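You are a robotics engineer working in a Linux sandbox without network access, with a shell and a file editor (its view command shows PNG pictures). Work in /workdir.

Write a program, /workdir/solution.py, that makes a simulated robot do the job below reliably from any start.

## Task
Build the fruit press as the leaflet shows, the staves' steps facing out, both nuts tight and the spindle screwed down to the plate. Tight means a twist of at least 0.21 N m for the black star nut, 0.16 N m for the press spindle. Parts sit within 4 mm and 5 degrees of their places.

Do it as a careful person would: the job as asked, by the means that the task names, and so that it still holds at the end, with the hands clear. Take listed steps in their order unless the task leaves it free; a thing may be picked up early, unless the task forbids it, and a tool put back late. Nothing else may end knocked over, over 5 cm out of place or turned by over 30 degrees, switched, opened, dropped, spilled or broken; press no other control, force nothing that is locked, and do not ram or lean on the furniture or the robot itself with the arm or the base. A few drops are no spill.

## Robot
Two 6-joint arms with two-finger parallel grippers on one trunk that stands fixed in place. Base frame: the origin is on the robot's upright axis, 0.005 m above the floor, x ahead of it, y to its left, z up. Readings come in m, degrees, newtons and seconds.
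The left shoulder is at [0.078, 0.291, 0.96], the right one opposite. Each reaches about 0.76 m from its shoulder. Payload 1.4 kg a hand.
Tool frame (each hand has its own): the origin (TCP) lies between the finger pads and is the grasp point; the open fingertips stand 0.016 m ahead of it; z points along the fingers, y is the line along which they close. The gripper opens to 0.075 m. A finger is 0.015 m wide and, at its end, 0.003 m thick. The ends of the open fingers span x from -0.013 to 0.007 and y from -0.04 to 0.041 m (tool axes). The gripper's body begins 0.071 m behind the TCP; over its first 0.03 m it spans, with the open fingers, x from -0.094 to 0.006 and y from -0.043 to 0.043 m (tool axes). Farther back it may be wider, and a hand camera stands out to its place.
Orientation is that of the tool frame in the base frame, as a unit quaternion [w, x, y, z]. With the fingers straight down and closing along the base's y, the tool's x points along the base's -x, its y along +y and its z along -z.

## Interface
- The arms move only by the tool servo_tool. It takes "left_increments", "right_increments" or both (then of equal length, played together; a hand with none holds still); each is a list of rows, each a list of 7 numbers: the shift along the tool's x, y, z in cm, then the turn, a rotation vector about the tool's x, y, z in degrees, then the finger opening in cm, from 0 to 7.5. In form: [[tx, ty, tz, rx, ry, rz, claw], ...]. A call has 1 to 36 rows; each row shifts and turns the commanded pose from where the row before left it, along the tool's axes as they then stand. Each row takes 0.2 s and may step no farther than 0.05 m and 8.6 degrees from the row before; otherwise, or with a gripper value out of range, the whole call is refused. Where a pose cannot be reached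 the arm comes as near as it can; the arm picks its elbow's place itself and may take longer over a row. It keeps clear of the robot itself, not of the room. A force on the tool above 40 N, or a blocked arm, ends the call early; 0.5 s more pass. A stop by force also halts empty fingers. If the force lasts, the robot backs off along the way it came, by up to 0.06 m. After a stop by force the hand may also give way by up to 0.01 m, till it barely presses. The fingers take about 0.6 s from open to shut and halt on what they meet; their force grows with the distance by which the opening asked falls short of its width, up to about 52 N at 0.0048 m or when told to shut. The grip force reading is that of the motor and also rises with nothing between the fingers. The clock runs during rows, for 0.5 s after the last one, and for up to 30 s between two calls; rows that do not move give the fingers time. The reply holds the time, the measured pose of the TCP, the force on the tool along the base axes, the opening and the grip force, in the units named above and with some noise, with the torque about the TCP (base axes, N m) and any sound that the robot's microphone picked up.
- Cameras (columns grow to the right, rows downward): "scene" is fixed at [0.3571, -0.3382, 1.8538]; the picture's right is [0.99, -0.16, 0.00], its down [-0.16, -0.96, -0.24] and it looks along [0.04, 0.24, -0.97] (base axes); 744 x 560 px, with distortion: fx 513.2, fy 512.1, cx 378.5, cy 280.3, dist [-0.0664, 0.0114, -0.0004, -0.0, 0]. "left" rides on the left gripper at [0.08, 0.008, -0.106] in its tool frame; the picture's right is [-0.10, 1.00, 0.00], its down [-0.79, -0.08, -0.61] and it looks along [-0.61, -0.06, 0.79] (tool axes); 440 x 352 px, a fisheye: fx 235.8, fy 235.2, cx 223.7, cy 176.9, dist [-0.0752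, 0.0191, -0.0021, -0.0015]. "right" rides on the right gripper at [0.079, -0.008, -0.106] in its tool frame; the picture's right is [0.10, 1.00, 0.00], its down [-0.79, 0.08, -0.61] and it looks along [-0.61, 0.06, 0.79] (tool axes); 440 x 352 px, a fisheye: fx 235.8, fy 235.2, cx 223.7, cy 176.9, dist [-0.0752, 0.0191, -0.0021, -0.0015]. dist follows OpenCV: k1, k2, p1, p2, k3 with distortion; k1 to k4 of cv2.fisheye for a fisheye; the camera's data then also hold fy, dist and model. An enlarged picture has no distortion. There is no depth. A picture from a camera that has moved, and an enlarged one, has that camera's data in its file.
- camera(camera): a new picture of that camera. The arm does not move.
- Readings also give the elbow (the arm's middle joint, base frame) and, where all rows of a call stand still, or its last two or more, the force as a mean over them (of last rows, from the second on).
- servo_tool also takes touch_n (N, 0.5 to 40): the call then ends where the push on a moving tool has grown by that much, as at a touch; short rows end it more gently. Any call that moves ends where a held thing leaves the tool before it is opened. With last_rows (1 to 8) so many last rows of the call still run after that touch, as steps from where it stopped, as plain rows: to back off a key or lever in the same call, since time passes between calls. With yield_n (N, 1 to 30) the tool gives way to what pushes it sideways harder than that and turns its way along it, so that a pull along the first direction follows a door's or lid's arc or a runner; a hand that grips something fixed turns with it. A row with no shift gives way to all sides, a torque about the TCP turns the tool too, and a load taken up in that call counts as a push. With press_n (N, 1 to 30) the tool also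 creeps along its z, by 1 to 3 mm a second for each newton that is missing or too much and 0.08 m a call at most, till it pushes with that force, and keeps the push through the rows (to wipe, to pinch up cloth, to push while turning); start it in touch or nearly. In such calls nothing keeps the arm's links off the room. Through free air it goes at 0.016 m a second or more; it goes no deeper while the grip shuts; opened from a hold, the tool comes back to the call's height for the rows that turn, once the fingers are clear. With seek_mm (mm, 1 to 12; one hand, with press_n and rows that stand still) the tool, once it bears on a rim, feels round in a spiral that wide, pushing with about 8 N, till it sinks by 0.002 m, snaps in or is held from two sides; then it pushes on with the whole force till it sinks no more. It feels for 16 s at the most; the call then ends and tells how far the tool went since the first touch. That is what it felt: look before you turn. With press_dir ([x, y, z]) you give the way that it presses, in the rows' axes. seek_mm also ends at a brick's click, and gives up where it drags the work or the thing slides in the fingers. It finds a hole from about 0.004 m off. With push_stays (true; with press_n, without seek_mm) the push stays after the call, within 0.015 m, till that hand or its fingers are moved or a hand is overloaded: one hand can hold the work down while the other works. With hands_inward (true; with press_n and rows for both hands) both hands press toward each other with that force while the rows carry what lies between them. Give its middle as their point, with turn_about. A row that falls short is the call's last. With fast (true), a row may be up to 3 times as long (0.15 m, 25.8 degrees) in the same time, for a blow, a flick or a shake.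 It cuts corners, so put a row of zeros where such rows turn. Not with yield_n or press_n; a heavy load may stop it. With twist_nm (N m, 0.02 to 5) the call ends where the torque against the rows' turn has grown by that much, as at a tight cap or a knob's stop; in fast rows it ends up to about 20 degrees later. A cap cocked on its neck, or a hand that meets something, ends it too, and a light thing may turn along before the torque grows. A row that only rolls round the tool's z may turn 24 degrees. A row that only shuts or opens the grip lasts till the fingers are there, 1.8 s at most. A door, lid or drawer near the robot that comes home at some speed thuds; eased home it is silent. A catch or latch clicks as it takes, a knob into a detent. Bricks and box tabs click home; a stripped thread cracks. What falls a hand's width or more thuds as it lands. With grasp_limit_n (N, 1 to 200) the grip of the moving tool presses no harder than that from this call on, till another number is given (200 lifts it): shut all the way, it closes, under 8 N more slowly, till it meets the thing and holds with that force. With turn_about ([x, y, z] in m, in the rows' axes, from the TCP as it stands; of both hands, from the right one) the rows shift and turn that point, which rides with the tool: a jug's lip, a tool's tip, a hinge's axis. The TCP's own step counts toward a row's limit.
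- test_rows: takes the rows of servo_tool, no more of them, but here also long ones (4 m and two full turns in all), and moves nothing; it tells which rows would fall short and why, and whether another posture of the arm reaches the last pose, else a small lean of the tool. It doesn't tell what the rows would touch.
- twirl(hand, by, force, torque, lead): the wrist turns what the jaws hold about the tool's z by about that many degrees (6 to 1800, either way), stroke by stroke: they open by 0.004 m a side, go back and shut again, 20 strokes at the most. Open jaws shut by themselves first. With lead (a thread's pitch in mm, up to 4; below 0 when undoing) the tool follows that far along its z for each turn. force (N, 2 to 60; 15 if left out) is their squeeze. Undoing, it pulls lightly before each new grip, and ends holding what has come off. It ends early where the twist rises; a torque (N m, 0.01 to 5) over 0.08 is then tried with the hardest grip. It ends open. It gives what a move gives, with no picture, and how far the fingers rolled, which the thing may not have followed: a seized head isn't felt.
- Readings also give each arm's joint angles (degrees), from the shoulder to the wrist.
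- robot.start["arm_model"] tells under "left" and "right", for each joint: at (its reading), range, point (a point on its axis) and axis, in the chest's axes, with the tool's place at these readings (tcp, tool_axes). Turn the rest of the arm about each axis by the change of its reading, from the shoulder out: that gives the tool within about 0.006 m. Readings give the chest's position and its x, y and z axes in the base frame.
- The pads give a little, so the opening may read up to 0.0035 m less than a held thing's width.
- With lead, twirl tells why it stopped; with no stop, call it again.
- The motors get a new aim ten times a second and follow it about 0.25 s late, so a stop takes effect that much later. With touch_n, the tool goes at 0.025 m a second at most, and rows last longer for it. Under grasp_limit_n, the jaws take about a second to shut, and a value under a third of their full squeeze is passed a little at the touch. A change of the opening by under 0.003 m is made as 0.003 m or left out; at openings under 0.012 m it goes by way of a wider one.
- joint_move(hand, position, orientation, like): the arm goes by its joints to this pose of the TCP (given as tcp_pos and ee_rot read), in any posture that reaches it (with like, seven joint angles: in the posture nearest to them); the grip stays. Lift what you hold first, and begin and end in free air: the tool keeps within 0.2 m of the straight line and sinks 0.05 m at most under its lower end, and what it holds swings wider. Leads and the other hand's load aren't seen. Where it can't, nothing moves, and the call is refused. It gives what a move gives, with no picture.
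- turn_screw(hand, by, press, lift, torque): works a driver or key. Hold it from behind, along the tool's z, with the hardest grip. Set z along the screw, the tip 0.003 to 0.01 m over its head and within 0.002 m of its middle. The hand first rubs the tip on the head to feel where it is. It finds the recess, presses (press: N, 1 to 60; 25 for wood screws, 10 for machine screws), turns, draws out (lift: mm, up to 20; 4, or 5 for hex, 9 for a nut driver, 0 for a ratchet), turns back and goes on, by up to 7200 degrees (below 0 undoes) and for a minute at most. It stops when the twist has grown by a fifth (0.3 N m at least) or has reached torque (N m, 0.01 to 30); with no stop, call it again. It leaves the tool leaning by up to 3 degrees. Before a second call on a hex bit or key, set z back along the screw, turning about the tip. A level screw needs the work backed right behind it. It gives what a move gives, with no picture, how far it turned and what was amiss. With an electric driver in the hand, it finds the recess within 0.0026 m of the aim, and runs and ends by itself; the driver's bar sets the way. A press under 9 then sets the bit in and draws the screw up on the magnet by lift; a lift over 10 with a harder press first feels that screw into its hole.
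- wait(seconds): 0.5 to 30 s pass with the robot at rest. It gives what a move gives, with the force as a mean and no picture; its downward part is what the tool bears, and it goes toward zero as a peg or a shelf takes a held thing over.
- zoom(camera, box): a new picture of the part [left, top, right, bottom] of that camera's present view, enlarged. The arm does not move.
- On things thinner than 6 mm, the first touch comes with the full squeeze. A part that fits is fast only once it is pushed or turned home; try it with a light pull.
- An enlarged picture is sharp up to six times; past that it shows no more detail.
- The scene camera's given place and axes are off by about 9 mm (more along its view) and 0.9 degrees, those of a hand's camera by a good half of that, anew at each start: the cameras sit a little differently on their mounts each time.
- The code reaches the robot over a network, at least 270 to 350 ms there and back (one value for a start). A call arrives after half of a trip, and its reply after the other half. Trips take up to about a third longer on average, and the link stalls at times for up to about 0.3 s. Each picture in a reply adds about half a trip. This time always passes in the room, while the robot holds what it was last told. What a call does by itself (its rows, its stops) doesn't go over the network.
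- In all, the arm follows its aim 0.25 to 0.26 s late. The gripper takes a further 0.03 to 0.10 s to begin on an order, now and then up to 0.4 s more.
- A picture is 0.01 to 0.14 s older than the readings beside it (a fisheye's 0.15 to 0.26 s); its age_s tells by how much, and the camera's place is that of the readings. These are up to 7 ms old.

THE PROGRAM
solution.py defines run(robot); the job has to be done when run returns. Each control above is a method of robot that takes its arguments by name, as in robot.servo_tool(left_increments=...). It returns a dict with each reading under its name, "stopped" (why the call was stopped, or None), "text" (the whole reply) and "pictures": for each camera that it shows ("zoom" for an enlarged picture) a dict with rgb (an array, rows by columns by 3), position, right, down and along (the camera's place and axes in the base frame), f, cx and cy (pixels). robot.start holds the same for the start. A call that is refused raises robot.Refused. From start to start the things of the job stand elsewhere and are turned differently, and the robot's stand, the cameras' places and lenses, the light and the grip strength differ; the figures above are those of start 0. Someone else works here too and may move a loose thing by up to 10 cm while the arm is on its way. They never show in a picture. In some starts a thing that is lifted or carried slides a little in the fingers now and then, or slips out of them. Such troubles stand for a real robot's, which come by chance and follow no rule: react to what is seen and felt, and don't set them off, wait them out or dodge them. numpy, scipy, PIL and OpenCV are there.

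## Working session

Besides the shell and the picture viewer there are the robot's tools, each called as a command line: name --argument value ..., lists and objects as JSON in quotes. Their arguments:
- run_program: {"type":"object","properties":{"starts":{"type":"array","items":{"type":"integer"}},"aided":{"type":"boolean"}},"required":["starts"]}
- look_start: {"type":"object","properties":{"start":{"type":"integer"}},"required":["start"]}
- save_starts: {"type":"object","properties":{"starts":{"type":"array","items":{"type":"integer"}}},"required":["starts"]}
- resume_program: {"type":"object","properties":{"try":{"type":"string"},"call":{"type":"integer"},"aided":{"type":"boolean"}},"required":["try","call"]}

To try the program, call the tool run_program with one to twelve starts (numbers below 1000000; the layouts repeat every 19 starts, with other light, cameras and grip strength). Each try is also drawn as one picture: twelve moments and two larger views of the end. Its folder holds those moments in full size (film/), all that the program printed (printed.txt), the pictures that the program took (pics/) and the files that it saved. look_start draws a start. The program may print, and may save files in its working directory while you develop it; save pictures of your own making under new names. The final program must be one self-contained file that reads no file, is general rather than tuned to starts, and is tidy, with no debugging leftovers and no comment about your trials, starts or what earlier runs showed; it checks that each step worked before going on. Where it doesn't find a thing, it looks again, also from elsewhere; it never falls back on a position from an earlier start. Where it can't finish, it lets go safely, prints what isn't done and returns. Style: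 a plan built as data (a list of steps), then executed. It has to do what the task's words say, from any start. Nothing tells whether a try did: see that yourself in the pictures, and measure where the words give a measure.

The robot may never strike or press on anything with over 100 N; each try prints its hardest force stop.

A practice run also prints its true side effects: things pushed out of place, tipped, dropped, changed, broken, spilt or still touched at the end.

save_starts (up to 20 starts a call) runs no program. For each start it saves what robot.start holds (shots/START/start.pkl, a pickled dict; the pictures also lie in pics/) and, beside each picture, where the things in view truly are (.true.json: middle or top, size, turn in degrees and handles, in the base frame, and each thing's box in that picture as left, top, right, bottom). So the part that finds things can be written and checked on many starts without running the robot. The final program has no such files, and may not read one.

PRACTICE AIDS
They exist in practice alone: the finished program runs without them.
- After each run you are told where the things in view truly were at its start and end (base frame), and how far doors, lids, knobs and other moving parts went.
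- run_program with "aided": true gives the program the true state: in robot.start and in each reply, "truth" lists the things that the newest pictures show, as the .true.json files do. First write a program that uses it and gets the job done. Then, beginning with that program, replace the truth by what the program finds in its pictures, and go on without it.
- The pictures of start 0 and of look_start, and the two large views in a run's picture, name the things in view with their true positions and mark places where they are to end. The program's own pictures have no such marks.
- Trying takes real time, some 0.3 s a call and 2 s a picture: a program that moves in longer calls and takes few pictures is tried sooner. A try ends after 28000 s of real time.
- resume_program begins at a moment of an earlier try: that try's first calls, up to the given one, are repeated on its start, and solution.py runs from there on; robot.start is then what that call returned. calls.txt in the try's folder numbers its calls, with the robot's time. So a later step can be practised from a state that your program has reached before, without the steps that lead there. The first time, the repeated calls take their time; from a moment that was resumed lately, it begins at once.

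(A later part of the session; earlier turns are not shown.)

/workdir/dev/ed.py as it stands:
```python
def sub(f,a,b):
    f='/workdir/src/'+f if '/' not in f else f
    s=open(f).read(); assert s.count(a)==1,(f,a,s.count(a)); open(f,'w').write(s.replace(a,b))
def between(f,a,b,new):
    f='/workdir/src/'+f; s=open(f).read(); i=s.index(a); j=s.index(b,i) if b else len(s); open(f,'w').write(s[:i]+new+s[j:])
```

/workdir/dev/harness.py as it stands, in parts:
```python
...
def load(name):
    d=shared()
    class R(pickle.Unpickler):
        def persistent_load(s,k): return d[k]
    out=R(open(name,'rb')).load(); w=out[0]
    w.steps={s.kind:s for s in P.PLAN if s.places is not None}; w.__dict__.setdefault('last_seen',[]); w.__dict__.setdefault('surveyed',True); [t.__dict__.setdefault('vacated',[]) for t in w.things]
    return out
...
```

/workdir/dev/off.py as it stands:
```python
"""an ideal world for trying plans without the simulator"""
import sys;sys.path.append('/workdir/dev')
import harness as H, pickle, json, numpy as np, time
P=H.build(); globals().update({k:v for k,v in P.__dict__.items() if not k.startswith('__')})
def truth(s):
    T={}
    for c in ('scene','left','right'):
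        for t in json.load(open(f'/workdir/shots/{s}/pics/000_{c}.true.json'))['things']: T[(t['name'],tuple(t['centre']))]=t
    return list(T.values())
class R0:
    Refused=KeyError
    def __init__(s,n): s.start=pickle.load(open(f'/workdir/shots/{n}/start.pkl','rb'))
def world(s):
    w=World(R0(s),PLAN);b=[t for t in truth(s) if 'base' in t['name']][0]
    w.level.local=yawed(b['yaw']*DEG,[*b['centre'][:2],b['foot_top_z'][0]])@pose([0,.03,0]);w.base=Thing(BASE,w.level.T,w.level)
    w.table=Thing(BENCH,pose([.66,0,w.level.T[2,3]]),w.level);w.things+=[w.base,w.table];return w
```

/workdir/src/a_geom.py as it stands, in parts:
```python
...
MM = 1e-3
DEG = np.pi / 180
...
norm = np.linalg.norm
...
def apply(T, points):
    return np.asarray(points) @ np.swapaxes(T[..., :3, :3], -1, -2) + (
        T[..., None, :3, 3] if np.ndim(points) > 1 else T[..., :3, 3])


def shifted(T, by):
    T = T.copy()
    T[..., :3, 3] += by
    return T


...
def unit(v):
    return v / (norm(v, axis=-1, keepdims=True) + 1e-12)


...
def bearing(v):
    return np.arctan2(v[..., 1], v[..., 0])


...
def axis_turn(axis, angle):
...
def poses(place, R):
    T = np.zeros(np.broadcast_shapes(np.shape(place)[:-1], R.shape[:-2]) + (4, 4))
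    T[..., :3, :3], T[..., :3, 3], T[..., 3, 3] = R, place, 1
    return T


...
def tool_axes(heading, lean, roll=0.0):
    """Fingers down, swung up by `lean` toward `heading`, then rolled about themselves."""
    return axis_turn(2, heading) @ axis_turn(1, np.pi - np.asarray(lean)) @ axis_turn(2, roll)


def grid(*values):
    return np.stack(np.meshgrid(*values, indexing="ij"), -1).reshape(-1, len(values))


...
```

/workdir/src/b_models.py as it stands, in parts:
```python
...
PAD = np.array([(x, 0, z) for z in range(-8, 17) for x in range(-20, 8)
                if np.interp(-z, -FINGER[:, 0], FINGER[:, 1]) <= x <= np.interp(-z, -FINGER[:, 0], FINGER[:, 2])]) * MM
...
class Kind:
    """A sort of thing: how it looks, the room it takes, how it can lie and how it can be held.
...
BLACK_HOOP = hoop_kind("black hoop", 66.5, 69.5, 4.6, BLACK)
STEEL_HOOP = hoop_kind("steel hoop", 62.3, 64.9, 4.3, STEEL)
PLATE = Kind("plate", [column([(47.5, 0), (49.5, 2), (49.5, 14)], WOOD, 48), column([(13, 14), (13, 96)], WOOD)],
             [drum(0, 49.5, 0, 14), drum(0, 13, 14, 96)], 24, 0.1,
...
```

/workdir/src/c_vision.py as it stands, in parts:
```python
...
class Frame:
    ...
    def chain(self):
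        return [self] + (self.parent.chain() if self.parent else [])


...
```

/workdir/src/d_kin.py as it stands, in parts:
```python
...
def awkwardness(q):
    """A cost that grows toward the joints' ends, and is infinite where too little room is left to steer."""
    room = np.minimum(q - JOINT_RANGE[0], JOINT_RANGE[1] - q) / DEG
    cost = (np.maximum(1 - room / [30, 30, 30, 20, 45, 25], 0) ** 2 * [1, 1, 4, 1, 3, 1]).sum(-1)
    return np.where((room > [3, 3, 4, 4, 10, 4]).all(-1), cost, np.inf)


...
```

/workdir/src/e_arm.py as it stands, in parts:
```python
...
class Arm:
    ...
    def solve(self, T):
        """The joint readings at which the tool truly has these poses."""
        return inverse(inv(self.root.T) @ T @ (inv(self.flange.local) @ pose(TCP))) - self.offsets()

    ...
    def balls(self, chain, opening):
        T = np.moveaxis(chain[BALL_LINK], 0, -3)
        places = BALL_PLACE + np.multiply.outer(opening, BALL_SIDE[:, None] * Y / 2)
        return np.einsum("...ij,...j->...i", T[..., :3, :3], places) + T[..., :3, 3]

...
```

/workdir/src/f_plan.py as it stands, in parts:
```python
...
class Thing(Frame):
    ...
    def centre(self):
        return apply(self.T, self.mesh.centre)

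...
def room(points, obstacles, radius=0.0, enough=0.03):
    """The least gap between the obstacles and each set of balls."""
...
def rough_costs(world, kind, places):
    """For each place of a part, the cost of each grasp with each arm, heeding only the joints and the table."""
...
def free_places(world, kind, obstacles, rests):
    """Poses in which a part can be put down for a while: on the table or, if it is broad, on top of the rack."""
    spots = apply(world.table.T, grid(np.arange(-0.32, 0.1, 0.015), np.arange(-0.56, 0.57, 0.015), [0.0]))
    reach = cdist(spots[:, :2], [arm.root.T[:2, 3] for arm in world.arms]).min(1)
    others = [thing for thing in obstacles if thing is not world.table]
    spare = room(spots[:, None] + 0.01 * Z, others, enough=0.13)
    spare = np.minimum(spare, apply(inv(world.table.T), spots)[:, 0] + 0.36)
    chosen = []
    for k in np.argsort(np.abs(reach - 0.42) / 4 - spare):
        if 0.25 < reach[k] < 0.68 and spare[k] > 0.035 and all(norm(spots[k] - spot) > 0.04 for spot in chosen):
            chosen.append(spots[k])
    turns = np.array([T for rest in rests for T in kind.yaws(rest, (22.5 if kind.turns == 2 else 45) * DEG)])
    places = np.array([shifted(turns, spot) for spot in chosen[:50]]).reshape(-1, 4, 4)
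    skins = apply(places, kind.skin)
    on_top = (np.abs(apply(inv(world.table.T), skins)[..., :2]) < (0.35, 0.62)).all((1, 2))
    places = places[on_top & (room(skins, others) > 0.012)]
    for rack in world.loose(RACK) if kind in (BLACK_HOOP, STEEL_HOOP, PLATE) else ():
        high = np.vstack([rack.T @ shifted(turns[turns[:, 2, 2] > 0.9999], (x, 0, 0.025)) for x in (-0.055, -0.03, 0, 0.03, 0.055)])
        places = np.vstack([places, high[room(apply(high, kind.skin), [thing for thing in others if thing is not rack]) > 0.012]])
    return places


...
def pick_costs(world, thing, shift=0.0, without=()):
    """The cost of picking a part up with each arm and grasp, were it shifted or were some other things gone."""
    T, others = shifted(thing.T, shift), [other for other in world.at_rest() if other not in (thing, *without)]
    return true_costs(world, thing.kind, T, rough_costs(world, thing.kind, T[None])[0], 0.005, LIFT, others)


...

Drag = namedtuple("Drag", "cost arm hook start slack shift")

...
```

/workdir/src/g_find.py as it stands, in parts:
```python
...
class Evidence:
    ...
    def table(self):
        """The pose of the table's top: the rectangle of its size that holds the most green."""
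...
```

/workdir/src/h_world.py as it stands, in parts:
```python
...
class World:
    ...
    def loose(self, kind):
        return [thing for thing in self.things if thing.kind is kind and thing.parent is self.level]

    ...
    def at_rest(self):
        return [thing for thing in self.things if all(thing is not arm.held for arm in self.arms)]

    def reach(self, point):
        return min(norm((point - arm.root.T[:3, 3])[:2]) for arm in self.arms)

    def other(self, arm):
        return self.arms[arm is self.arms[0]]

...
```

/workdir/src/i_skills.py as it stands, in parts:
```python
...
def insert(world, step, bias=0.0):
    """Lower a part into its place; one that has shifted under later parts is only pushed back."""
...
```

```bash
cd /workdir; ./tr 044 150 16 | sed 's/insert_stave:[0-9]*, //; s/insert:[0-9]*, fetch:[0-9]*, //; s/take:[0-9]*, //; s/the stave is not where it was expected/LOST/; s/no hand can bring the stave to its place/HOPELESS/; s/TROUBLE//' | cut -c1-140
```

```text
== 1014 real 1451 cpu 119 MB 365
[694 1034]  the black hoop round the staves feet the black hoop is not where it was expected pick_up:76, reach
   1x[717 1080] searched [0.59 0.31 0.78] 2 []
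[830 1251] The press is built.
== 1018 real 2455 cpu 442 MB 334
[100 135] suspect steel hoop 0.731 232.9 [ 6.71 -2.23 0. ]
[811 1484]  stave 8 LOST free_part:111, draw_near:95, rake
   1x[847 1554] searched [0.63 0.06 0.79] 2 []
[853 1554]  stave 8 HOPELESS free_part:119]
   1x[872 1633] searched [0.64 0.04 0.79] 2 []
[878 1633]  stave 8 HOPELESS free_part:119]
   1x[897 1712] searched [0.64 0.04 0.79] 2 []
[903 1712]  stave 8 HOPELESS free_part:119]
[903 1712] Not done: stave 8; the black hoop round the staves feet
== 140 real 4193 cpu 1505 MB 385
[331 608]  stave 1 LOST pick_up:76, reach_for:36, see:53]
   1x[354 644] searched [ 0.42 -0.18 0.79] 2 []
[836 1678]  stave 5 the plate is not where it was expected free_part:115, set_aside:153, put
   1x[859 1717] searched [ 0.43 -0.35 0.79] 2 []
[868 1717] suspect stave 0.094 155.7 [1.39 1.76 0. ]
   1x[893 1769] searched [ 0.75 -0.01 0.79] 2 []
[893 1769]  stave 5 HOPELESS free_part:119]
   1x[915 1840] searched [0.73 0.02 0.79] 2 []
[924 1840]  stave 5 HOPELESS free_part:119]
   1x[946 1920] searched [0.73 0.02 0.79] 2 []
[955 1920]  stave 5 HOPELESS free_part:119]
[955 1920] Not done: stave 5; stave 6 in its pocket, step outward; stave 7 in its pocket, step outward; stave 8 in its pocket, step outward;
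== 2002 real 1646 cpu 126 MB 333
[616 964]  stave 8 LOST pick_up:76, reach_for:36, see:53]
   1x[640 1012] searched [0.57 0.24 0.78] 2 []
[910 1448] The press is built.
== 2003 real 3006 cpu 666 MB 356
[156 262]  the cup under the spout the cup is not where it should be slide_in:343, leave:288, look:217]
[461 881]  stave 6 stopped in row 6 (right hand): the held thing left the tool pick_up:79, l
   1x[481 914] searched [0.4 0.24 0.79] 2 []
[629 1224]  stave 8 stopped in row 12 (left hand): the held thing left the tool free_part:11
[658 1302]  stave 8 LOST free_part:111, draw_near:95, drag
   1x[677 1337] searched [0.63 0.48 0.79] 2 []
[701 1410]  stave 8 LOST free_part:111, draw_near:95, drag
   1x[720 1447] searched [0.67 0.45 0.79] 2 []
[751 1555]  stave 8 LOST free_part:111, draw_near:95, drag
   1x[770 1591] searched [0.72 0.43 0.79] 2 []
[840 1764]  stave 8 HOPELESS free_part:119]
   1x[859 1810] searched [0.61 0.4 0.79] 2 []
[865 1810]  stave 8 HOPELESS free_part:119]
   1x[882 1875] searched [0.61 0.41 0.79] 2 []
[888 1875]  stave 8 HOPELESS free_part:119]
[888 1875] Not done: stave 8; the black hoop round the staves feet
== 2022 real 2930 cpu 458 MB 372
   1x[130 228] searched [ 0.2 -0.19 0.75] 2 []
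[207 357] suspect plate 0.031 351.8 [-1.34 -0.66 0. ]
   1x[236 413] searched [ 0.33 -0.23 0.77] 2 []
[746 1388]  stave 8 LOST free_part:111, draw_near:95, rake
   1x[784 1460] searched [ 0.65 -0.02 0.77] 2 []
[951 1776] suspect plate 0.82 263.15 [-7.19 -0.75 0. ]
[1118 2073] The press is built.
== 26 real 4042 cpu 1476 MB 355
[645 1189]  stave 7 LOST free_part:111, draw_near:95, rake
   1x[677 1251] searched [ 0.74 -0.05 0.77] 2 []
[685 1251] suspect plate 0.047 363.4 [-0.6 -1.17 0. ]
   1x[708 1304] searched [0.75 0.02 0.77] 2 []
[760 1441]  stave 7 HOPELESS free_part:119]
   1x[782 1514] searched [ 0.75 -0.07 0.77] 2 []
[797 1572]  stave 7 LOST pick_up:76, reach_for:36, see:53]
   1x[817 1600] searched [ 0.31 -0.75 0.77] 2 []
[825 1600]  stave 7 HOPELESS free_part:119]
   1x[846 1698] searched [ 0.75 -0.07 0.77] 2 []
[861 1762]  stave 7 LOST pick_up:76, reach_for:36, see:53]
   1x[881 1791] searched [ 0.31 -0.76 0.77] 2 []
[889 1791]  stave 7 HOPELESS free_part:119]
[889 1791] Not done: stave 7; stave 8 in its pocket, step outward; the black hoop round the staves feet
== 27 real 3050 cpu 517 MB 328
   2x[126 223] searched [ 0.04 -0.33 0.75] 0 []
[727 1420]  stave 8 LOST free_part:111, draw_near:95, rake
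   1x[766 1500] searched [0.7 0.1 0.77] 2 []
[772 1500] suspect rack 0.119 575.95 [-0.48 2.11 0. ]
[794 1584]  stave 8 LOST free_part:111, draw_near:95, drag
   1x[819 1641] searched [0.57 0.12 0.77] 2 []
[859 1748]  stave 8 LOST free_part:111, draw_near:95, rake
   1x[895 1820] searched [0.6 0.05 0.77] 2 []
[1168 2277] The press is built.
== 37 real 2861 cpu 554 MB 356
[806 1578]  stave 8 LOST free_part:111, draw_near:95, rake
   1x[845 1648] searched [ 0.73 -0.07 0.77] 2 []
[854 1648]  stave 8 HOPELESS free_part:119]
   1x[877 1731] searched [ 0.76 -0.09 0.77] 2 []
[886 1731]  stave 8 HOPELESS free_part:119]
   1x[909 1809] searched [ 0.76 -0.09 0.77] 2 []
[918 1809]  stave 8 HOPELESS free_part:119]
[918 1809] Not done: stave 8; the black hoop round the staves feet
== 44 real 4716 cpu 1277 MB 294
[563 978]  stave 7 stopped in row 6 (right hand): the held thing left the tool free_part:111
   1x[583 1010] searched [ 0.6 -0.54 0.79] 2 []
[644 1148]  stave 7 LOST free_part:111, draw_near:95, rake
   1x[679 1215] searched [ 0.75 -0.08 0.79] 2 []
[715 1314]  stave 7 the plate is not where it was expected free_part:111, draw_near:95, rake
   1x[738 1360] searched [0.5 0.09 0.79] 2 []
[847 1595]  stave 7 LOST free_part:111, draw_near:95, rake
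   1x[882 1658] searched [ 0.62 -0.11 0.79] 2 []
[909 1738]  stave 7 LOST free_part:111, draw_near:95, drag
   1x[929 1778] searched [ 0.67 -0.14 0.79] 2 []
[992 1918]  stave 7 stopped in row 10 (right hand): the held thing left the tool pick_up:79,
   1x[1016 1974] searched [ 0.63 -0.08 0.79] 2 []
[1078 2093]  stave 7 stopped in row 9 (right hand): the held thing left the tool put_down:11
   1x[1102 2148] searched [ 0.57 -0.21 0.79] 2 []
[1315 2672]  stave 7 HOPELESS free_part:119]
   1x[1336 2747] searched [ 0.6 -0.18 0.79] 2 []
```

```bash
cd /workdir; cat dev/top.py; python - <<'EOF'
import cv2,glob,numpy as np
ims=[]
for s in (2003,140,37,44,26,1018,27,2022):
    f=sorted(glob.glob(f'runs/044_start{s}/film/*.png'))[-1]
    im=cv2.imread(f)[:,54:586]; cv2.putText(im,str(s),(5,25),0,.8,(0,0,255),2); ims.append(im)
ims.append(ims[0]*0)
cv2.imwrite('v/a.png',np.vstack([np.hstack(ims[k:k+3]) for k in (0,3,6)]))
EOF
```

```text
from off import *
import cv2
COL={UNKNOWN:(200,200,200),TABLE:(190,220,190),WOOD:(60,130,190),RED:(40,40,200),BLACK:(0,0,0),STEEL:(160,130,130),WHITE:(255,255,255),BRASS:(0,200,220),GREY:(110,100,100)}
def top(w,label='',sc=420):
    im=np.full((int(1.3*sc),int(1.0*sc),3),235,np.uint8); px=lambda p:np.round(np.c_[p[:,0]*sc,(0.6-p[:,1])*sc]*16).astype(np.int32)
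    tri=[]
    for t in w.things:
        p=apply(t.T,t.mesh.points)
        tri+=[(p[f,2].mean()-(t.kind is TRUNK)*.17*1-(t.kind is BENCH),p[f],m) for f,m in zip(t.mesh.faces,t.mesh.material)]
    for z,p,m in sorted(tri,key=lambda a:a[0]): cv2.fillConvexPoly(im,px(p),COL[m],cv2.LINE_AA,4)
    for a in w.arms:
        for r in (.01,.66,.75): cv2.circle(im,tuple(int(v) for v in px(a.root.T[None,:3,3])[0]),int(r*sc*16),(255,120,0),1,cv2.LINE_AA,4)
    cv2.putText(im,str(label),(5,20),0,.7,(0,0,255),2); return im
if __name__=='__main__':
    H.sheet([top(H.load(f'/workdir/dev/sv/w{s}.pkl')[0],s) for s in sys.argv[1:]],4,'/workdir/v/a.png')
```

View /workdir/v/a.png

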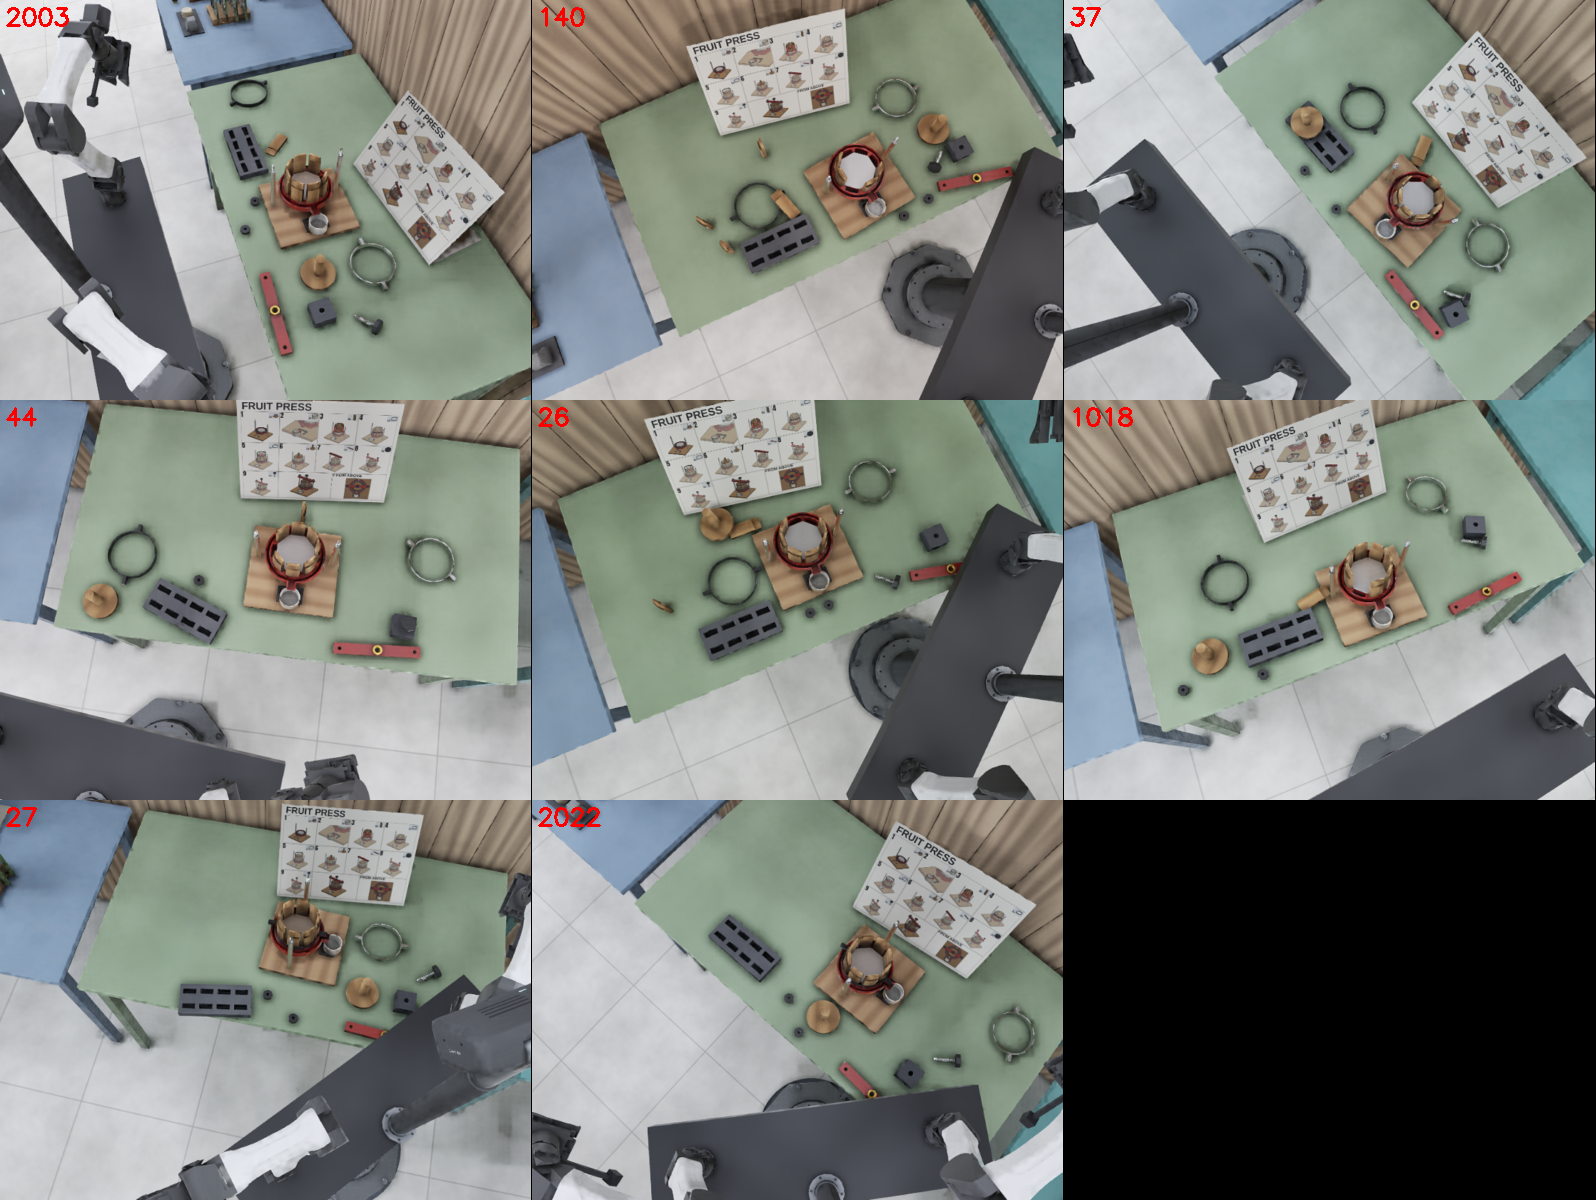

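```bash
cd /workdir/dev; cat > why.py <<'EOF'
from off import *
np.set_printoptions(precision=3,suppress=True,linewidth=200)
def why(w,t,n=8):
    K=t.kind; r=rough_costs(w,K,t.T[None])[0]; print(K.name,t.centre(),'up',t.T[2,:3],'low',round((apply(t.T,t.mesh.points)[:,2].min()-w.table.T[2,3])/MM,1),'reach',[round(norm((t.centre()-a.root.T[:3,3])[:2]),3).item() for a in w.arms],np.isfinite(r).sum(1), r.min(1))
    out=[]
    for k,a in enumerate(w.arms):
      for g in np.flatnonzero(np.isfinite(r[k])):
        T=t.T@K.grasps[g]; q=a.solve(np.array([T,shifted(T,.04*Z)])); b=a.balls(a.chain(q),min(K.widths[g]+.01,WIDE_OPEN))
        hits={o.kind.name+'*'*(o is t):round(c*1e3,1) for o in w.things if (c:=float(room(b,[o],BALL_RADIUS).min()))<0.001}
        out.append((-min(hits.values(),default=0)+5*(awkwardness(q).max()==np.inf),a.hand,int(g),int(g//len(LEANS)),round(LEANS[g%len(LEANS)]/DEG),round(r[k,g],1).item(),awkwardness(q).round(1).tolist(),round(K.widths[g]/MM),hits))
    for o in sorted(out,key=first)[:n]: print('  ',*o[1:])
if __name__=='__main__':
  for f in sys.argv[1:]:
    w=H.load(f)[0]
    for t in w.loose(STAVE): why(w,t)
EOF
python why.py $(for s in 2003 1018 37; do ls ../runs/044_start$s/ck/*step* | tail -1; done)
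```

```text
stave [0.607 0.405 0.754] up [0.041 0.999 0.01 ] low -0.2 reach [0.558, 0.889] [76  0] [1.5 inf]
   left 1111 58 30 5.0 [0.0, 0.1] 60 {'base': 0.1}
   left 729 38 18 1.5 [0.0, 0.2] 36 {}
   left 730 38 24 1.5 [0.0, 0.0] 36 {}
   left 731 38 30 1.5 [0.0, 0.0] 36 {}
   left 732 38 36 1.5 [0.0, 0.0] 36 {}
   left 766 40 12 2.7 [0.2, 0.7] 36 {}
   left 767 40 18 2.5 [0.0, 0.0] 36 {}
   left 768 40 24 2.5 [0.0, 0.0] 36 {}
stave [0.637 0.043 0.761] up [-0.009  0.977  0.211] low -0.5 reach [0.634, 0.676] [17 98] [2.5 0. ]
   left 1168 61 30 7.0 [2.0, inf] 60 {}
   left 1169 61 36 5.0 [0.0, 0.0] 60 {'rack': -11.6}
   left 1131 59 36 5.4 [0.4, 0.8] 60 {'base': -12.7, 'rack': -3.2}
   left 1132 59 42 5.0 [0.0, 0.0] 60 {'base': -4.0, 'rack': -18.9}
   left 474 24 84 4.0 [0.0, 0.0] 18 {'base': -23.8, 'stave': -16.2}
   right 474 24 84 4.0 [0.0, 0.0] 18 {'base': -23.8, 'stave': -16.2}
   left 1056 55 42 5.1 [1.1, 1.6] 48 {'rack': -24.3}
   left 265 13 84 6.3 [2.3, 3.0] 32 {'base': -26.0, 'table': -3.0, 'stave': -6.1}
stave [ 0.763 -0.093  0.737] up [0.015 1.    0.006] low 1.4 reach [0.811, 0.727] [0 1] [  inf 4.648]
   right 486 25 42 4.6 [0.6, 0.6] 18 {'base': -33.2, 'table': -38.2, 'stave': -12.3, 'cup': 0.1}
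```

```bash
cd /workdir; ./lr 044_start2003 590 842 "settle\|ways round\|seen\|watch" | cut -c1-140 | tail -42
```

```text
726 base shift [57.66 -39.69 -0. ] 117.50 1
726 base shift [-90.29 -42.99 -0. ] 76.25 2
726 base shift [-70.14 -71.27 -0. ] 126.35 4
726 base shift [-41.54 -90.97 -0. ] 122.39 3
726 base shift [-7.92 -99.69 -0. ] 118.66 2
726 base shift [26.65 -96.38 -0. ] 119.85 2
726 base shift [58.01 -81.45 -0. ] 125.73 2
726 drag left False 3.84 3.24 [-30.64 25.71 0. ] 0 54 75 12 0 [2.87 75.96 54.82 -4.25 -5.31 70.86]
744 drag left False 3.37 2.73 [-34.64 20. 0. ] 10 54 75 12 0 [2.21 79.04 47.01 1.21 -15.11 63.54] |7x 2 (0.57, 274)
751 Setback with stave 8 in its pocket, step outward: the stave is not where it was expected |3x 2 (0.02, 233)
751 TROUBLE stave 8 in its pocket, step outward the stave is not where it was expected ['run:86', 'insert_stave:328', 'insert:318', 'fetch:1
770 searched [0.72 0.43 0.79] 2 [] |1x 1 (0.76, 222)
770 CHECKPOINT search real 2567 cpu 546 MB 356
776 CHECKPOINT step14 real 2575 cpu 546 MB 356
776 base shift [0. 0. 0.] 105.89 0
776 base shift [-37.92 -18.07 -0. ] 113.56 1
776 base shift [-29.45 -29.95 -0. ] 112.31 1
776 base shift [-17.43 -38.21 -0. ] 116.36 2
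776 base shift [-3.31 -41.87 -0. ] 112.35 1
776 base shift [11.21 -40.48 -0. ] 112.62 1
776 base shift [24.38 -34.2 -0. ] 112.55 1
776 base shift [34.6 -23.8 -0. ] 109.88 0
776 base shift [-63.19 -30.11 -0. ] 119.11 2
776 base shift [-49.08 -49.91 -0. ] 119.11 2
776 base shift [-29.05 -63.69 -0. ] 123.16 3
776 base shift [-5.52 -69.78 -0. ] 119.32 2
776 base shift [18.68 -67.46 -0. ] 119.66 2
776 base shift [40.63 -57. -0. ] 122.12 2
776 base shift [57.67 -39.67 -0. ] 121.23 1
776 base shift [-90.27 -43.02 -0. ] 80.01 2
776 base shift [-70.12 -71.3 -0. ] 130.11 4
776 base shift [-41.5 -90.98 -0. ] 126.16 3
776 base shift [-7.88 -99.69 -0. ] 122.42 2
776 base shift [26.69 -96.37 -0. ] 123.61 2
776 base shift [58.04 -81.43 -0. ] 129.49 2
776 drag left False 2.76 1.57 [-108.33 19.1 0. ] 0 42 75 17 0 [1.2 77.7 41.92 18.89 -4.11 70.3 ]
776 drag left False 2.58 1.73 [-93.97 34.2 0. ] -10 42 75 17 0 [2.64 73.71 50.15 14.65 3.72 79.01]
794 drag left False 2.18 1.5 [-19.28 -22.98 0. ] -30 36 25 12 0 [17.4 69.52 48.71 30.34 17.59 51.7 ] |2x 2 (0.87, 230)
823 gripped black hoop 10 9.2 9.6 0.00 |4x 1 (0.84, 151)
826 in hand [1.12 -0.03 0.33 -0.01 0.2 -0.23] |1x 2 (0.85, 474)
840 Setback with stave 8 in its pocket, step outward: no hand can bring the stave to its place |2x 2 (0.83, 408)
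840 TROUBLE stave 8 in its pocket, step outward no hand can bring the stave to its place ['run:86', 'insert_stave:328', 'insert:318', 'fetch
```

```bash
cd /workdir; ./lr 044_start2003 100 726 "settle\|ways round\|seen\|watch\|CHECK\|Setback\|dipped\|pushed\|in hand\|base shift \[[^0]" | cut -c1-120 | tail -62
```

```text
103 plan cup 7.39 [(0), (6)] right 13 lean 54 17
103 plan cup 7.39 [(0), (413)] right 13 lean 54 30
114 gripped cup 13 56.0 54.9 0.00 |2x 1 (0.69, 87)
156 TROUBLE the cup under the spout the cup is not where it should be ['run:86', 'slide_in:343', 'leave:288', 'look:217'
170 base shift [0. 0. 0.] 110.67 0 |1x 1 (0.79, 203)
170 plan stave 0.23 [(4), (15)] left 15 lean 66 3
183 gripped stave 15 8.5 7.4 0.00 |2x 1 (0.8, 222)
229 base shift [0. 0. 0.] 110.71 0 |7x 1 (0.77, 197)
229 plan stave 0.0 [(4), (7)] left 12 lean 48 2
242 gripped stave 12 8.5 7.4 0.00 |2x 1 (0.83, 234)
277 base shift [0. 0. 0.] 111.42 0 |6x 1 (0.79, 198)
277 plan stave 0.64 [(2), (10)] right 36 lean 78 3
292 gripped stave 36 8.5 7.4 0.00 |2x 1 (0.71, 224)
339 base shift [0. 0. 0.] 111.25 0 |8x 1 (0.76, 125)
339 plan stave 0.37 [(4), (8)] left 31 lean 48 5
352 gripped stave 31 8.5 7.3 0.00 |2x 1 (0.7, 210)
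393 base shift [0. 0. 0.] 111.64 0 |6x 1 (0.75, 211)
393 plan stave 1.65 [(3), (4)] left 72 lean 66 7
404 gripped stave 72 36.0 35.0 0.00 |2x 1 (0.83, 278)
444 base shift [0. 0. 0.] 111.11 0 |6x 1 (0.77, 219)
444 plan stave 1.42 [(2), (4)] right 72 lean 66 6
459 gripped stave 72 36.0 35.0 0.00 |2x 1 (0.81, 279)
460 !! servo_tool stopped in row 6 (right hand): the held thing left the tool; the commanded pose is now the measured on
461 TROUBLE stave 6 in its pocket, step outward stopped in row 6 (right hand): the held thing left the tool; the command
481 searched [0.4 0.24 0.79] 2 [] |1x 1 (0.77, 212)
487 base shift [0. 0. 0.] 111.11 0
487 plan stave 1.42 [(2), (4)] right 72 lean 66 6
502 gripped stave 72 36.0 35.0 0.00 |2x 1 (0.82, 278)
539 base shift [0. 0. 0.] 109.09 0 |6x 1 (0.77, 198)
539 plan stave 4.59 [(1), (693), (995)] left 33 lean 60 5
552 gripped stave 33 8.5 7.4 0.00 |2x 1 (0.78, 186)
571 plan stave 1.5 [(1), (2)] left 73 lean 72 4 |3x 2 (0.8, 345)
582 gripped stave 73 36.0 35.0 0.00 |2x 1 (0.82, 238)
624 base shift [0. 0. 0.] 107.78 0 |6x 1 (0.74, 215)
624 drag left False 2.66 1.18 [-80. -138.56 0. ] -10 54 -75 26 0 [18.19 80.65 43.51 3.84 15.19 -63.75]
628 !! servo_tool stopped in row 12 (left hand): the held thing left the tool; the commanded pose is now the measured on
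629 TROUBLE stave 8 in its pocket, step outward stopped in row 12 (left hand): the held thing left the tool; the command
641 base shift [0. 0. 0.] 100.48 0 |7x 1 (0.78, 218)
641 drag left False 2.79 1.50 [-99.59 83.56 0. ] 0 48 75 17 0 [1.25 80.66 40.03 11.88 -5.01 70.24]
658 TROUBLE stave 8 in its pocket, step outward the stave is not where it was expected ['run:86', 'insert_stave:328', 'i
677 searched [0.63 0.48 0.79] 2 [] |1x 1 (0.75, 214)
683 base shift [0. 0. 0.] 100.48 0
683 drag left False 3.27 2.67 [-53.62 45. 0. ] 0 54 75 12 0 [2.09 75.84 55.08 -4.38 -5.3 70.84]
701 TROUBLE stave 8 in its pocket, step outward the stave is not where it was expected ['run:86', 'insert_stave:328', 'i
720 searched [0.67 0.45 0.79] 2 [] |1x 1 (0.76, 225)
726 base shift [0. 0. 0.] 100.43 0
726 drag left False 3.84 3.24 [-30.64 25.71 0. ] 0 54 75 12 0 [2.87 75.96 54.82 -4.25 -5.31 70.86]
```

```bash
cd /workdir; grep -n -A9 "^def tool_axes\|^def grid\|^def shifted\|^def poses" src/a_geom.py | grep -v '^[0-9]*-$' | cut -c1-170 | head -44; for s in 27 2022 37 1018 26 44; do echo == $s; ./lr 044_start$s 500 1100 "settle\|ways round\|seen\|watch\|CHECK\|Setback\|dipped\|pushed\|in hand\|base shift\|gripped stave\|searched" | awk '/ drag /{d=$0; next} {if(d) print d; d=""; print}' | grep -B3 -m1 "TROUBLE.*free_part.*\|TROUBLE.*not where it was exp" | cut -c1-130; done
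```

```text
50:def shifted(T, by):
51-    T = T.copy()
52-    T[..., :3, 3] += by
53-    return T
56-def turn_about(point, vector):
57-    R = rot(vector)
58-    return pose(point - R @ point, R)
--
95:def poses(place, R):
96-    T = np.zeros(np.broadcast_shapes(np.shape(place)[:-1], R.shape[:-2]) + (4, 4))
97-    T[..., :3, :3], T[..., :3, 3], T[..., 3, 3] = R, place, 1
98-    return T
101-def yawed(angle, place=(0, 0, 0)):
102-    return poses(place, axis_turn(2, angle))
105:def tool_axes(heading, lean, roll=0.0):
106-    """Fingers down, swung up by `lean` toward `heading`, then rolled about themselves."""
107-    return axis_turn(2, heading) @ axis_turn(1, np.pi - np.asarray(lean)) @ axis_turn(2, roll)
110:def grid(*values):
111-    return np.stack(np.meshgrid(*values, indexing="ij"), -1).reshape(-1, len(values))
114-UNKNOWN, TABLE, WOOD, RED, BLACK, STEEL, WHITE, BRASS, GREY, GLOSS = range(10)
117-def loft(rings, material, closed=False):
118-    """A solid through equal-sized rings of points (mm): (vertices, triangles, material)."""
119-    rings = np.array(rings, float) * MM
== 27
689 plan plate 0.21 [(0), (9)] left 352 lean 36 2
701 gripped plate 352 26.0 24.9 0.00 |2x 1 (0.85, 235)
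704 drag left True 10.02 3.95 [-102.85 122.57 0. ] 10 72 -100 26 -32 [-22.66 92.93 27.96 -12.84 -8.34 -103.75] |1x 2 (0.85, 313)
727 TROUBLE stave 8 in its pocket, step outward the stave is not where it was expected ['run:86', 'insert_stave:328', 'insert:318'
== 2022
711 plan plate 0.05 [(0), (12)] left 295 lean 36 2
723 gripped plate 295 26.0 24.6 0.00 |2x 1 (0.83, 234)
726 drag left True 6.31 3.76 [-160. 0. 0.] -10 72 100 12 32 [-24.75 85.05 45.08 -22.1 7.88 101.5 ] |1x 2 (0.8, 301)
746 TROUBLE stave 8 in its pocket, step outward the stave is not where it was expected ['run:86', 'insert_stave:328', 'insert:318'
== 37
772 plan plate 6.44 [(0), (46)] left 787 lean 24 7
785 gripped plate 787 26.0 24.8 0.00 |2x 1 (0.86, 229)
788 drag left True 17.82 12.39 [-68.94 -12.16 0. ] -10 78 75 26 32 [-24.89 91.86 30.48 -18.4 11.01 78.38] |1x 2 (0.84, 415)
806 TROUBLE stave 8 in its pocket, step outward the stave is not where it was expected ['run:86', 'insert_stave:328', 'insert:318'
== 1018
771 plan plate 0.0 [(0), (9)] left 276 lean 36 2 |3x 2 (0.82, 448)
786 gripped plate 276 26.0 25.1 0.00 |2x 1 (0.83, 222)
789 drag left True 4.07 2.31 [-128.03 22.57 0. ] 0 66 -100 26 0 [-10.98 77.64 49.88 -9.87 8.82 -100.58]
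811 TROUBLE stave 8 in its pocket, step outward the stave is not where it was expected ['run:86', 'insert_stave:328', 'insert:318'
== 26
607 plan plate 2.79 [(0), (8)] left 349 lean 18 2
622 gripped plate 349 26.0 24.8 0.00 |2x 1 (0.84, 229)
625 drag left True 19.69 13.00 [-46.98 -17.1 0. ] 0 84 -75 40 32 [-12.99 92.34 38.09 -35.01 9.64 -72.73] |1x 2 (0.85, 222)
645 TROUBLE stave 7 in its pocket, step outward the stave is not where it was expected ['run:86', 'insert_stave:328', 'insert:318'
== 44
613 plan plate 0.23 [(0), (4)] right 368 lean 18 2 |3x 2 (0.84, 319)
622 gripped plate 368 26.0 25.1 0.00 |2x 1 (0.86, 229)
625 drag right True 6.19 5.45 [-57.85 68.94 0. ] -10 72 -75 17 0 [19.07 78.44 47.72 -17.59 18.08 -71.77]
644 TROUBLE stave 7 in its pocket, step outward the stave is not where it was expected ['run:86', 'insert_stave:328', 'insert:318'
```

```bash
cd /workdir/dev; cat > /tmp/e2.py <<'EOF'
import sys; sys.path.insert(0,'/workdir/dev')
from ed import *
between('f_plan.py','Drag = namedtuple',None,'''Drag = namedtuple("Drag", "cost arm hook start rise slack shift")


def slides(world, thing):
    """The free, straight slides over the table that bring a part nearer to hand, each with a cost for where it ends."""
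    def cost(shift):
        return min(pick_costs(world, thing, shift).min(), 8) + 30 * max(world.reach(thing.centre() + shift) - handy, 0) + 3 * norm(shift)

    skin, others = thing.skin(), [other for other in world.at_rest() if other not in (thing, world.table)]
    handy = 0.55 + 1.5 * np.ptp(skin[:, 2])
    least, now, options = min(room(skin, others) - 0.001, 0.005), cost(0 * Z), []
    for way in axis_turn(2, np.arange(0, 360, 10) * DEG)[:, :, 0]:
        shifts, best = np.arange(0.01, 0.165, 0.01)[:, None] * way, now
        for shift in shifts[1:np.cumprod(room(skin + shifts[:, None], others) > least).sum()][::-2][::-1]:
            if (total := cost(shift)) < best - 0.5:
                best = total
                options.append((total, shift))
    return sorted(options, key=first)


def hook_poses(world, arm, entry, way, blade):
    """Ways to set a blade's lowest point behind a part: the tool's axes, that point, its room (mm) behind and aside, and a cost."""
    leans = np.arange(24, 85, 6) if world.reach(entry) > 0.35 else np.arange(-60, 25, 12)
    heading, lean, roll, slack, aside = grid(range(-30, 31, 10), leans, range(-100, 101, 25), (8, 12, 17, 26, 40), (0, -32, 32)).T
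    R = tool_axes(bearing(entry - arm.root.T[:3, 3]) + heading * DEG, lean * DEG, roll * DEG)
    return R, blade[(R[:, 2] @ blade.T).argmin(1)], slack, aside, (slack / 20) ** 2 + 2 * (aside != 0)


def loop_poses(arm, entry, way, kind, hold):
    """The same for a hoop that is held by a lug and laid round the part, sloping a little."""
    heading, slope, slack, aside = grid(range(-50, 51, 10), (4, 8, 13), (12, 22, 35, 55, 80), (0, -15, 15, -28, 28)).T
    R = tool_axes(bearing(entry - arm.root.T[:3, 3]) + heading * DEG, np.arctan2(hold[0, 2], -hold[2, 2]) - slope * DEG)
    wall = apply(hold, kind.mesh.points[:64])
    return R, wall[(way @ R @ wall.T).argmin(1)], slack, aside, 15 / slack + slack / 100 + (aside / 25) ** 2 + (heading / 50) ** 2


def plan_drag(world, thing, options, arms, kind=None, hold=None):
    """How best to make one of a part's slides with the shut fingers, or with a kind of part held in the pose `hold`; or None."""
    others = [other for other in world.at_rest() if other not in (thing, world.table) and other.kind is not kind]
    blade = apply(hold, np.vstack([kind.mesh.points[48:144:2], kind.mesh.points[-16:], kind.skin])) if kind else PAD[PAD[:, 2] > 0.0155]
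    rise = (np.ptp(thing.skin()[:, 2]) + 0.03 if kind in HOOPS else 0.04) * Z
    radii, best = np.r_[BALL_RADIUS, np.zeros(len(blade))], None
    for (cost, shift), arm in itertools.product(options, arms):
        if best and best.cost < cost + 1.2:
            break
        way = unit(shift)
        line = np.r_[thing.centre()[:2], world.table.T[2, 3] + 0.003] + np.arange(-0.13, 0.13, 0.001)[:, None] * way
        solid = room(line[:, None] + 0.005 * Z, [thing]) < 0
        entry = line[np.flatnonzero(solid[1:] & ~solid[:-1]).max(initial=0)]
        R, hook, slack, aside, total = loop_poses(arm, entry, way, kind, hold) if kind in HOOPS else hook_poses(world, arm, entry, way, blade)
        high = (R[:, 2] * hook).sum(1) - (R[:, 2] @ blade.T).min(1)
        start = poses(entry + np.c_[aside * MM, -slack * MM, high] @ [np.cross(way, Z), way, Z], R) @ poses(-hook, np.eye(3))
        total += cost + (high / 0.005) ** 2 + np.where(high < 0.009, 0, np.inf)
        order = np.flatnonzero(total + awkwardness(arm.solve(start)) < (best.cost if best else np.inf))
        pull = shift + MM * np.outer(slack[order], way)
        q = arm.solve(np.array([shifted(start[order], by) for by in (rise, rise / 2, *[pull * k / 6 for k in range(7)], pull + rise)]))
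        total[order] += awkwardness(q).max(0)
        rows = np.argsort(total[order])[:(total[order] < (best.cost if best else np.inf)).sum()]
        for some in np.array_split(rows, len(rows) // 100 + 1):
            chain = arm.chain(q[:, some])
            balls = np.concatenate([arm.balls(chain, kind.widths[0] if kind else 0.0), apply(chain[6], blade)], -2)
            free = ((room(balls[:3], [thing], radii, 0.005).min(0) > 0.003)
                    & (room(balls[2], [world.table], radii + 0.008 * (radii > 0.01), 0.005) > -0.001))
            free[free] = room(balls[:, free], others, radii, 0.005).min(0) > 0.003
            steps = np.arange(0, 0.09 if kind in HOOPS else 0.03, 0.001)
            touches = ((k, room(each + steps[:, None, None] * way, [thing], radii) < 0) for k, each in zip(order[some[free]], balls[2, free]))
            k, touch = next((option for option in touches if option[1].any()), (None, None))
            if k is not None:
                best = Drag(total[k], arm, hook[k], start[k], rise, steps[touch.argmax()] * way, shift)
                LOG("  drag", arm.hand, kind and kind.name, total[k], cost, shift / MM, high[k] / MM, slack[k], aside[k], arm.solve(start[k]) / DEG)  # DEV
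                break
    return best
''')
sub('b_models.py','''PLATE = Kind("plate"''','''HOOPS = (BLACK_HOOP, STEEL_HOOP)
PLATE = Kind("plate"''')
sub('f_plan.py','kind in (BLACK_HOOP, STEEL_HOOP, PLATE)','kind in (*HOOPS, PLATE)')
EOF
python /tmp/e2.py; grep -n -A12 "^def ring\|^def tube" ../src/a_geom.py | cut -c1-170; for s in 27 2022 37 1018 26 44 140; do ls ../runs/044_start$s/ck | grep step | tr '\n' ' ' | sed 's/_[0-9.]*_step/:/g; s/.pkl//g'; echo; done
```

```text
140:def ring(section, material, n=48, arc=None):
141-    """A closed section of (radius, height) pairs swept round the upright axis."""
142-    angles = np.linspace(*(arc or (0, 360)), n, endpoint=arc is not None) * DEG
143-    r, z = np.array(section, float).T
144-    return loft([np.c_[r * np.cos(a), r * np.sin(a), z] for a in angles], material, arc is None)
145-
146-
147:def tube(r0, r1, z0, z1, material, n=48, arc=None):
148-    return ring([(r0, z0), (r1, z0), (r1, z1), (r0, z1)], material, n, arc)
149-
150-
151-def box(x0, x1, y0, y1, z0, z1, material):
152-    return loft([[(x0, y0, z), (x1, y0, z), (x1, y1, z), (x0, y1, z)] for z in (z0, z1)], material)
153-
154-
155-class Mesh:
156-    """Triangles with the edges that can show in a picture."""
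157-
158-    def __init__(self, solids):
159-        starts = np.cumsum([0] + [len(s[0]) for s in solids])
0126:6 0178:7 0238:8 0287:9 0344:10 0403:11 0455:12 0544:13 0689:14 0776:14 0825:14 0901:14 1017:15 1148:16 
0130:6 0236:7 0299:8 0351:9 0414:10 0478:11 0541:12 0624:13 0711:14 0793:14 0955:15 1095:16 
0105:6 0152:7 0348:8 0410:9 0466:10 0520:11 0576:12 0658:13 0743:14 0854:14 0886:14 0918:14 
0104:6 0148:7 0346:8 0401:9 0458:10 0523:11 0604:12 0661:13 0743:14 0853:14 0878:14 0903:14 
0105:6 0155:7 0209:8 0272:9 0329:10 0386:11 0461:12 0546:13 0708:13 0790:13 0825:13 0854:13 0889:13 
0092:6 0147:7 0210:8 0261:9 0314:10 0403:11 0494:12 0544:13 0589:13 0685:13 0744:13 0888:13 0935:13 1022:13 1108:13 1342:13 1500:14 1523:14 1546:14 
0106:6 0160:7 0363:7 0490:8 0556:9 0620:10 0675:11 0893:11 0924:11 0955:11 
```

```bash
cd /workdir/dev; cat > /tmp/e3.py <<'EOF'
import sys; sys.path.insert(0,'/workdir/dev')
from ed import *
sub('f_plan.py','np.vstack([kind.mesh.points[48:144:2], kind.mesh.points[-16:], kind.skin])','np.vstack([kind.mesh.points, kind.skin[:40]])')
sub('f_plan.py','kind.mesh.points[:64]','kind.mesh.points[:256:4]')
EOF
python /tmp/e3.py; cat > t5.py <<'EOF'
from why import *
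import glob
from multiprocessing import Pool
def one(a):
    s,c=a.split(':'); run='044'
    if '/' in s: run,s=s.split('/')
    out=[a]; last=[]
    P.LOG=lambda *a: last.append(' '.join(str(np.round(x,1)) if not isinstance(x,(str,type(None))) else str(x) for x in a)) if 'drag' in a[0] else None
    w=H.load(glob.glob(f'/workdir/runs/{run}_start{s}/ck/{int(c):04d}*step*')[0])[0]
    for t in w.loose(STAVE):
        pc=pick_costs(w,t).min(); out.append(f' {t.centre()} reach {w.reach(t.centre()):.3f} pick {pc:.1f}')
        if pc<4: continue
        t0=time.time(); o=slides(w,t); out.append(f'   slides {len(o)} {time.time()-t0:.0f}s')
        for g in (11,9,7):
            t0=time.time(); last.clear(); d=plan_drag(w,t,o,w.arms,STEEL_HOOP,inv(STEEL_HOOP.grasps[g])); out.append(f'   {g} {time.time()-t0:.0f}s {last[-1:]}')
    return '\n'.join(out)
if __name__=='__main__':
    for r in Pool(2).imap(one,sys.argv[1:]): print(r,flush=True)
EOF
time python t5.py 27:689 2022:711 37:743 37:918 1018:743 1018:853 26:546 44:544 140:675 043/1018:1039 | sed 's/  */ /g'
```

```text
27:689
 [ 0.808 -0.025 0.782] reach 0.793 pick inf
 slides 71 2s
 11 0s []
 9 0s []
 7 0s []
2022:711
 [ 0.812 -0.017 0.782] reach 0.792 pick inf
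 slides 71 2s
 11 0s []
 9 0s []
 7 0s []
37:743
 [ 0.802 -0.063 0.776] reach 0.773 pick inf
 slides 47 1s
 11 0s []
 9 0s []
 7 0s []
37:918
 [ 0.763 -0.093 0.737] reach 0.727 pick inf
 slides 0 0s
 11 0s []
 9 0s []
 7 0s []
1018:743
 [0.763 0.038 0.793] reach 0.752 pick inf
 slides 68 2s
 11 0s []
 9 0s []
 7 0s []
1018:853
 [0.636 0.044 0.759] reach 0.632 pick inf
 slides 1 1s
 11 0s []
 9 0s []
 7 0s []
26:546
 [ 0.788 -0.032 0.778] reach 0.767 pick inf
 slides 33 1s
 11 0s []
 9 0s []
 7 0s []
 [0.832 0.243 0.778] reach 0.775 pick inf
 slides 55 1s
 11 0s []
 9 0s []
 7 0s []
44:544
 [ 0.807 -0.146 0.794] reach 0.763 pick inf
 slides 32 1s
 11 0s []
 9 0s []
 7 0s []
 [ 0.827 -0.342 0.794] reach 0.767 pick inf
 slides 2 0s
 11 0s []
 9 0s []
 7 0s []
140:675
 [ 0.865 -0.095 0.793] reach 0.823 pick inf
 slides 55 1s
 11 0s []
 9 0s []
 7 0s []
 [0.82 0.211 0.793] reach 0.766 pick inf
 slides 36 1s
 11 0s []
 9 0s []
 7 0s []
 [0.909 0.179 0.793] reach 0.859 pick inf
 slides 41 1s
 11 0s []
 9 0s []
 7 0s []
 [ 0.75 -0.006 0.767] reach 0.742 pick inf
 slides 21 0s
 11 0s []
 9 0s []
 7 0s []
043/1018:1039
 [0.631 0.065 0.749] reach 0.620 pick inf
 slides 0 0s
 11 0s []
 9 0s []
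 7 0s []
real	0m15.373s
user	0m24.253s
sys	0m0.189s
```

```bash
cd /workdir/dev; python - <<'EOF'
from ed import *
sub('f_plan.py','np.arctan2(hold[0, 2], -hold[2, 2])','np.arctan2(-hold[0, 2], -hold[2, 2])')
EOF
time python t5.py 27:689 2022:711 37:743 1018:743 1018:853 26:546 44:544 140:675 | sed 's/  */ /g; s/drag//; s/steel hoop//'
```

```text
27:689
 [ 0.808 -0.025 0.782] reach 0.793 pick inf
 slides 71 2s
 11 0s []
 9 0s []
 7 0s []
2022:711
 [ 0.812 -0.017 0.782] reach 0.792 pick inf
 slides 71 2s
 11 0s []
 9 0s []
 7 0s []
37:743
 [ 0.802 -0.063 0.776] reach 0.773 pick inf
 slides 47 1s
 11 0s []
 9 0s []
 7 0s []
1018:743
 [0.763 0.038 0.793] reach 0.752 pick inf
 slides 68 2s
 11 0s []
 9 0s []
 7 0s []
1018:853
 [0.636 0.044 0.759] reach 0.632 pick inf
 slides 1 1s
 11 0s []
 9 0s []
 7 0s []
26:546
 [ 0.788 -0.032 0.778] reach 0.767 pick inf
 slides 33 1s
 11 0s []
 9 0s []
 7 0s []
 [0.832 0.243 0.778] reach 0.775 pick inf
 slides 55 2s
 11 0s []
 9 0s []
 7 0s []
44:544
 [ 0.807 -0.146 0.794] reach 0.763 pick inf
 slides 32 1s
 11 0s []
 9 0s []
 7 0s []
 [ 0.827 -0.342 0.794] reach 0.767 pick inf
 slides 2 0s
 11 0s []
 9 0s []
 7 0s []
140:675
 [ 0.865 -0.095 0.793] reach 0.823 pick inf
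 slides 55 1s
 11 0s []
 9 0s []
 7 0s []
 [0.82 0.211 0.793] reach 0.766 pick inf
 slides 36 1s
 11 0s []
 9 0s []
 7 0s []
 [0.909 0.179 0.793] reach 0.859 pick inf
 slides 41 1s
 11 0s []
 9 0s []
 7 0s []
 [ 0.75 -0.006 0.767] reach 0.742 pick inf
 slides 21 0s
 11 0s []
 9 0s []
 7 0s []
real	0m15.384s
user	0m24.618s
sys	0m0.237s
```

```bash
cd /workdir/dev; cat > /tmp/t6.py <<'EOF'
import sys; sys.path.insert(0,'/workdir/dev')
from why import *
K=STEEL_HOOP
for g in (11,30): print(K.grasps[g], inv(K.grasps[g]))
print(K.mesh.points[:8]/MM, len(K.mesh.points))
EOF
python /tmp/t6.py
```

```text
[[-0.743  0.     0.669 -0.085]
 [ 0.     1.     0.     0.   ]
 [-0.669  0.    -0.743  0.018]
 [ 0.     0.     0.     1.   ]] [[-0.743 -0.    -0.669 -0.051]
 [ 0.     1.     0.     0.   ]
 [ 0.669 -0.    -0.743  0.07 ]
 [ 0.     0.     0.     1.   ]]
[[ 0.743 -0.    -0.669  0.085]
 [-0.    -1.     0.    -0.   ]
 [-0.669  0.    -0.743  0.018]
 [ 0.     0.     0.     1.   ]] [[ 0.743 -0.    -0.669 -0.051]
 [-0.    -1.    -0.     0.   ]
 [-0.669  0.    -0.743  0.07 ]
 [ 0.     0.     0.     1.   ]]
[[62.3    0.     0.   ]
 [64.9    0.     0.   ]
 [64.9    0.    16.   ]
 [62.3    0.    16.   ]
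 [62.     6.106  0.   ]
 [64.587  6.361  0.   ]
 [64.587  6.361 16.   ]
 [62.     6.106 16.   ]] 276
```

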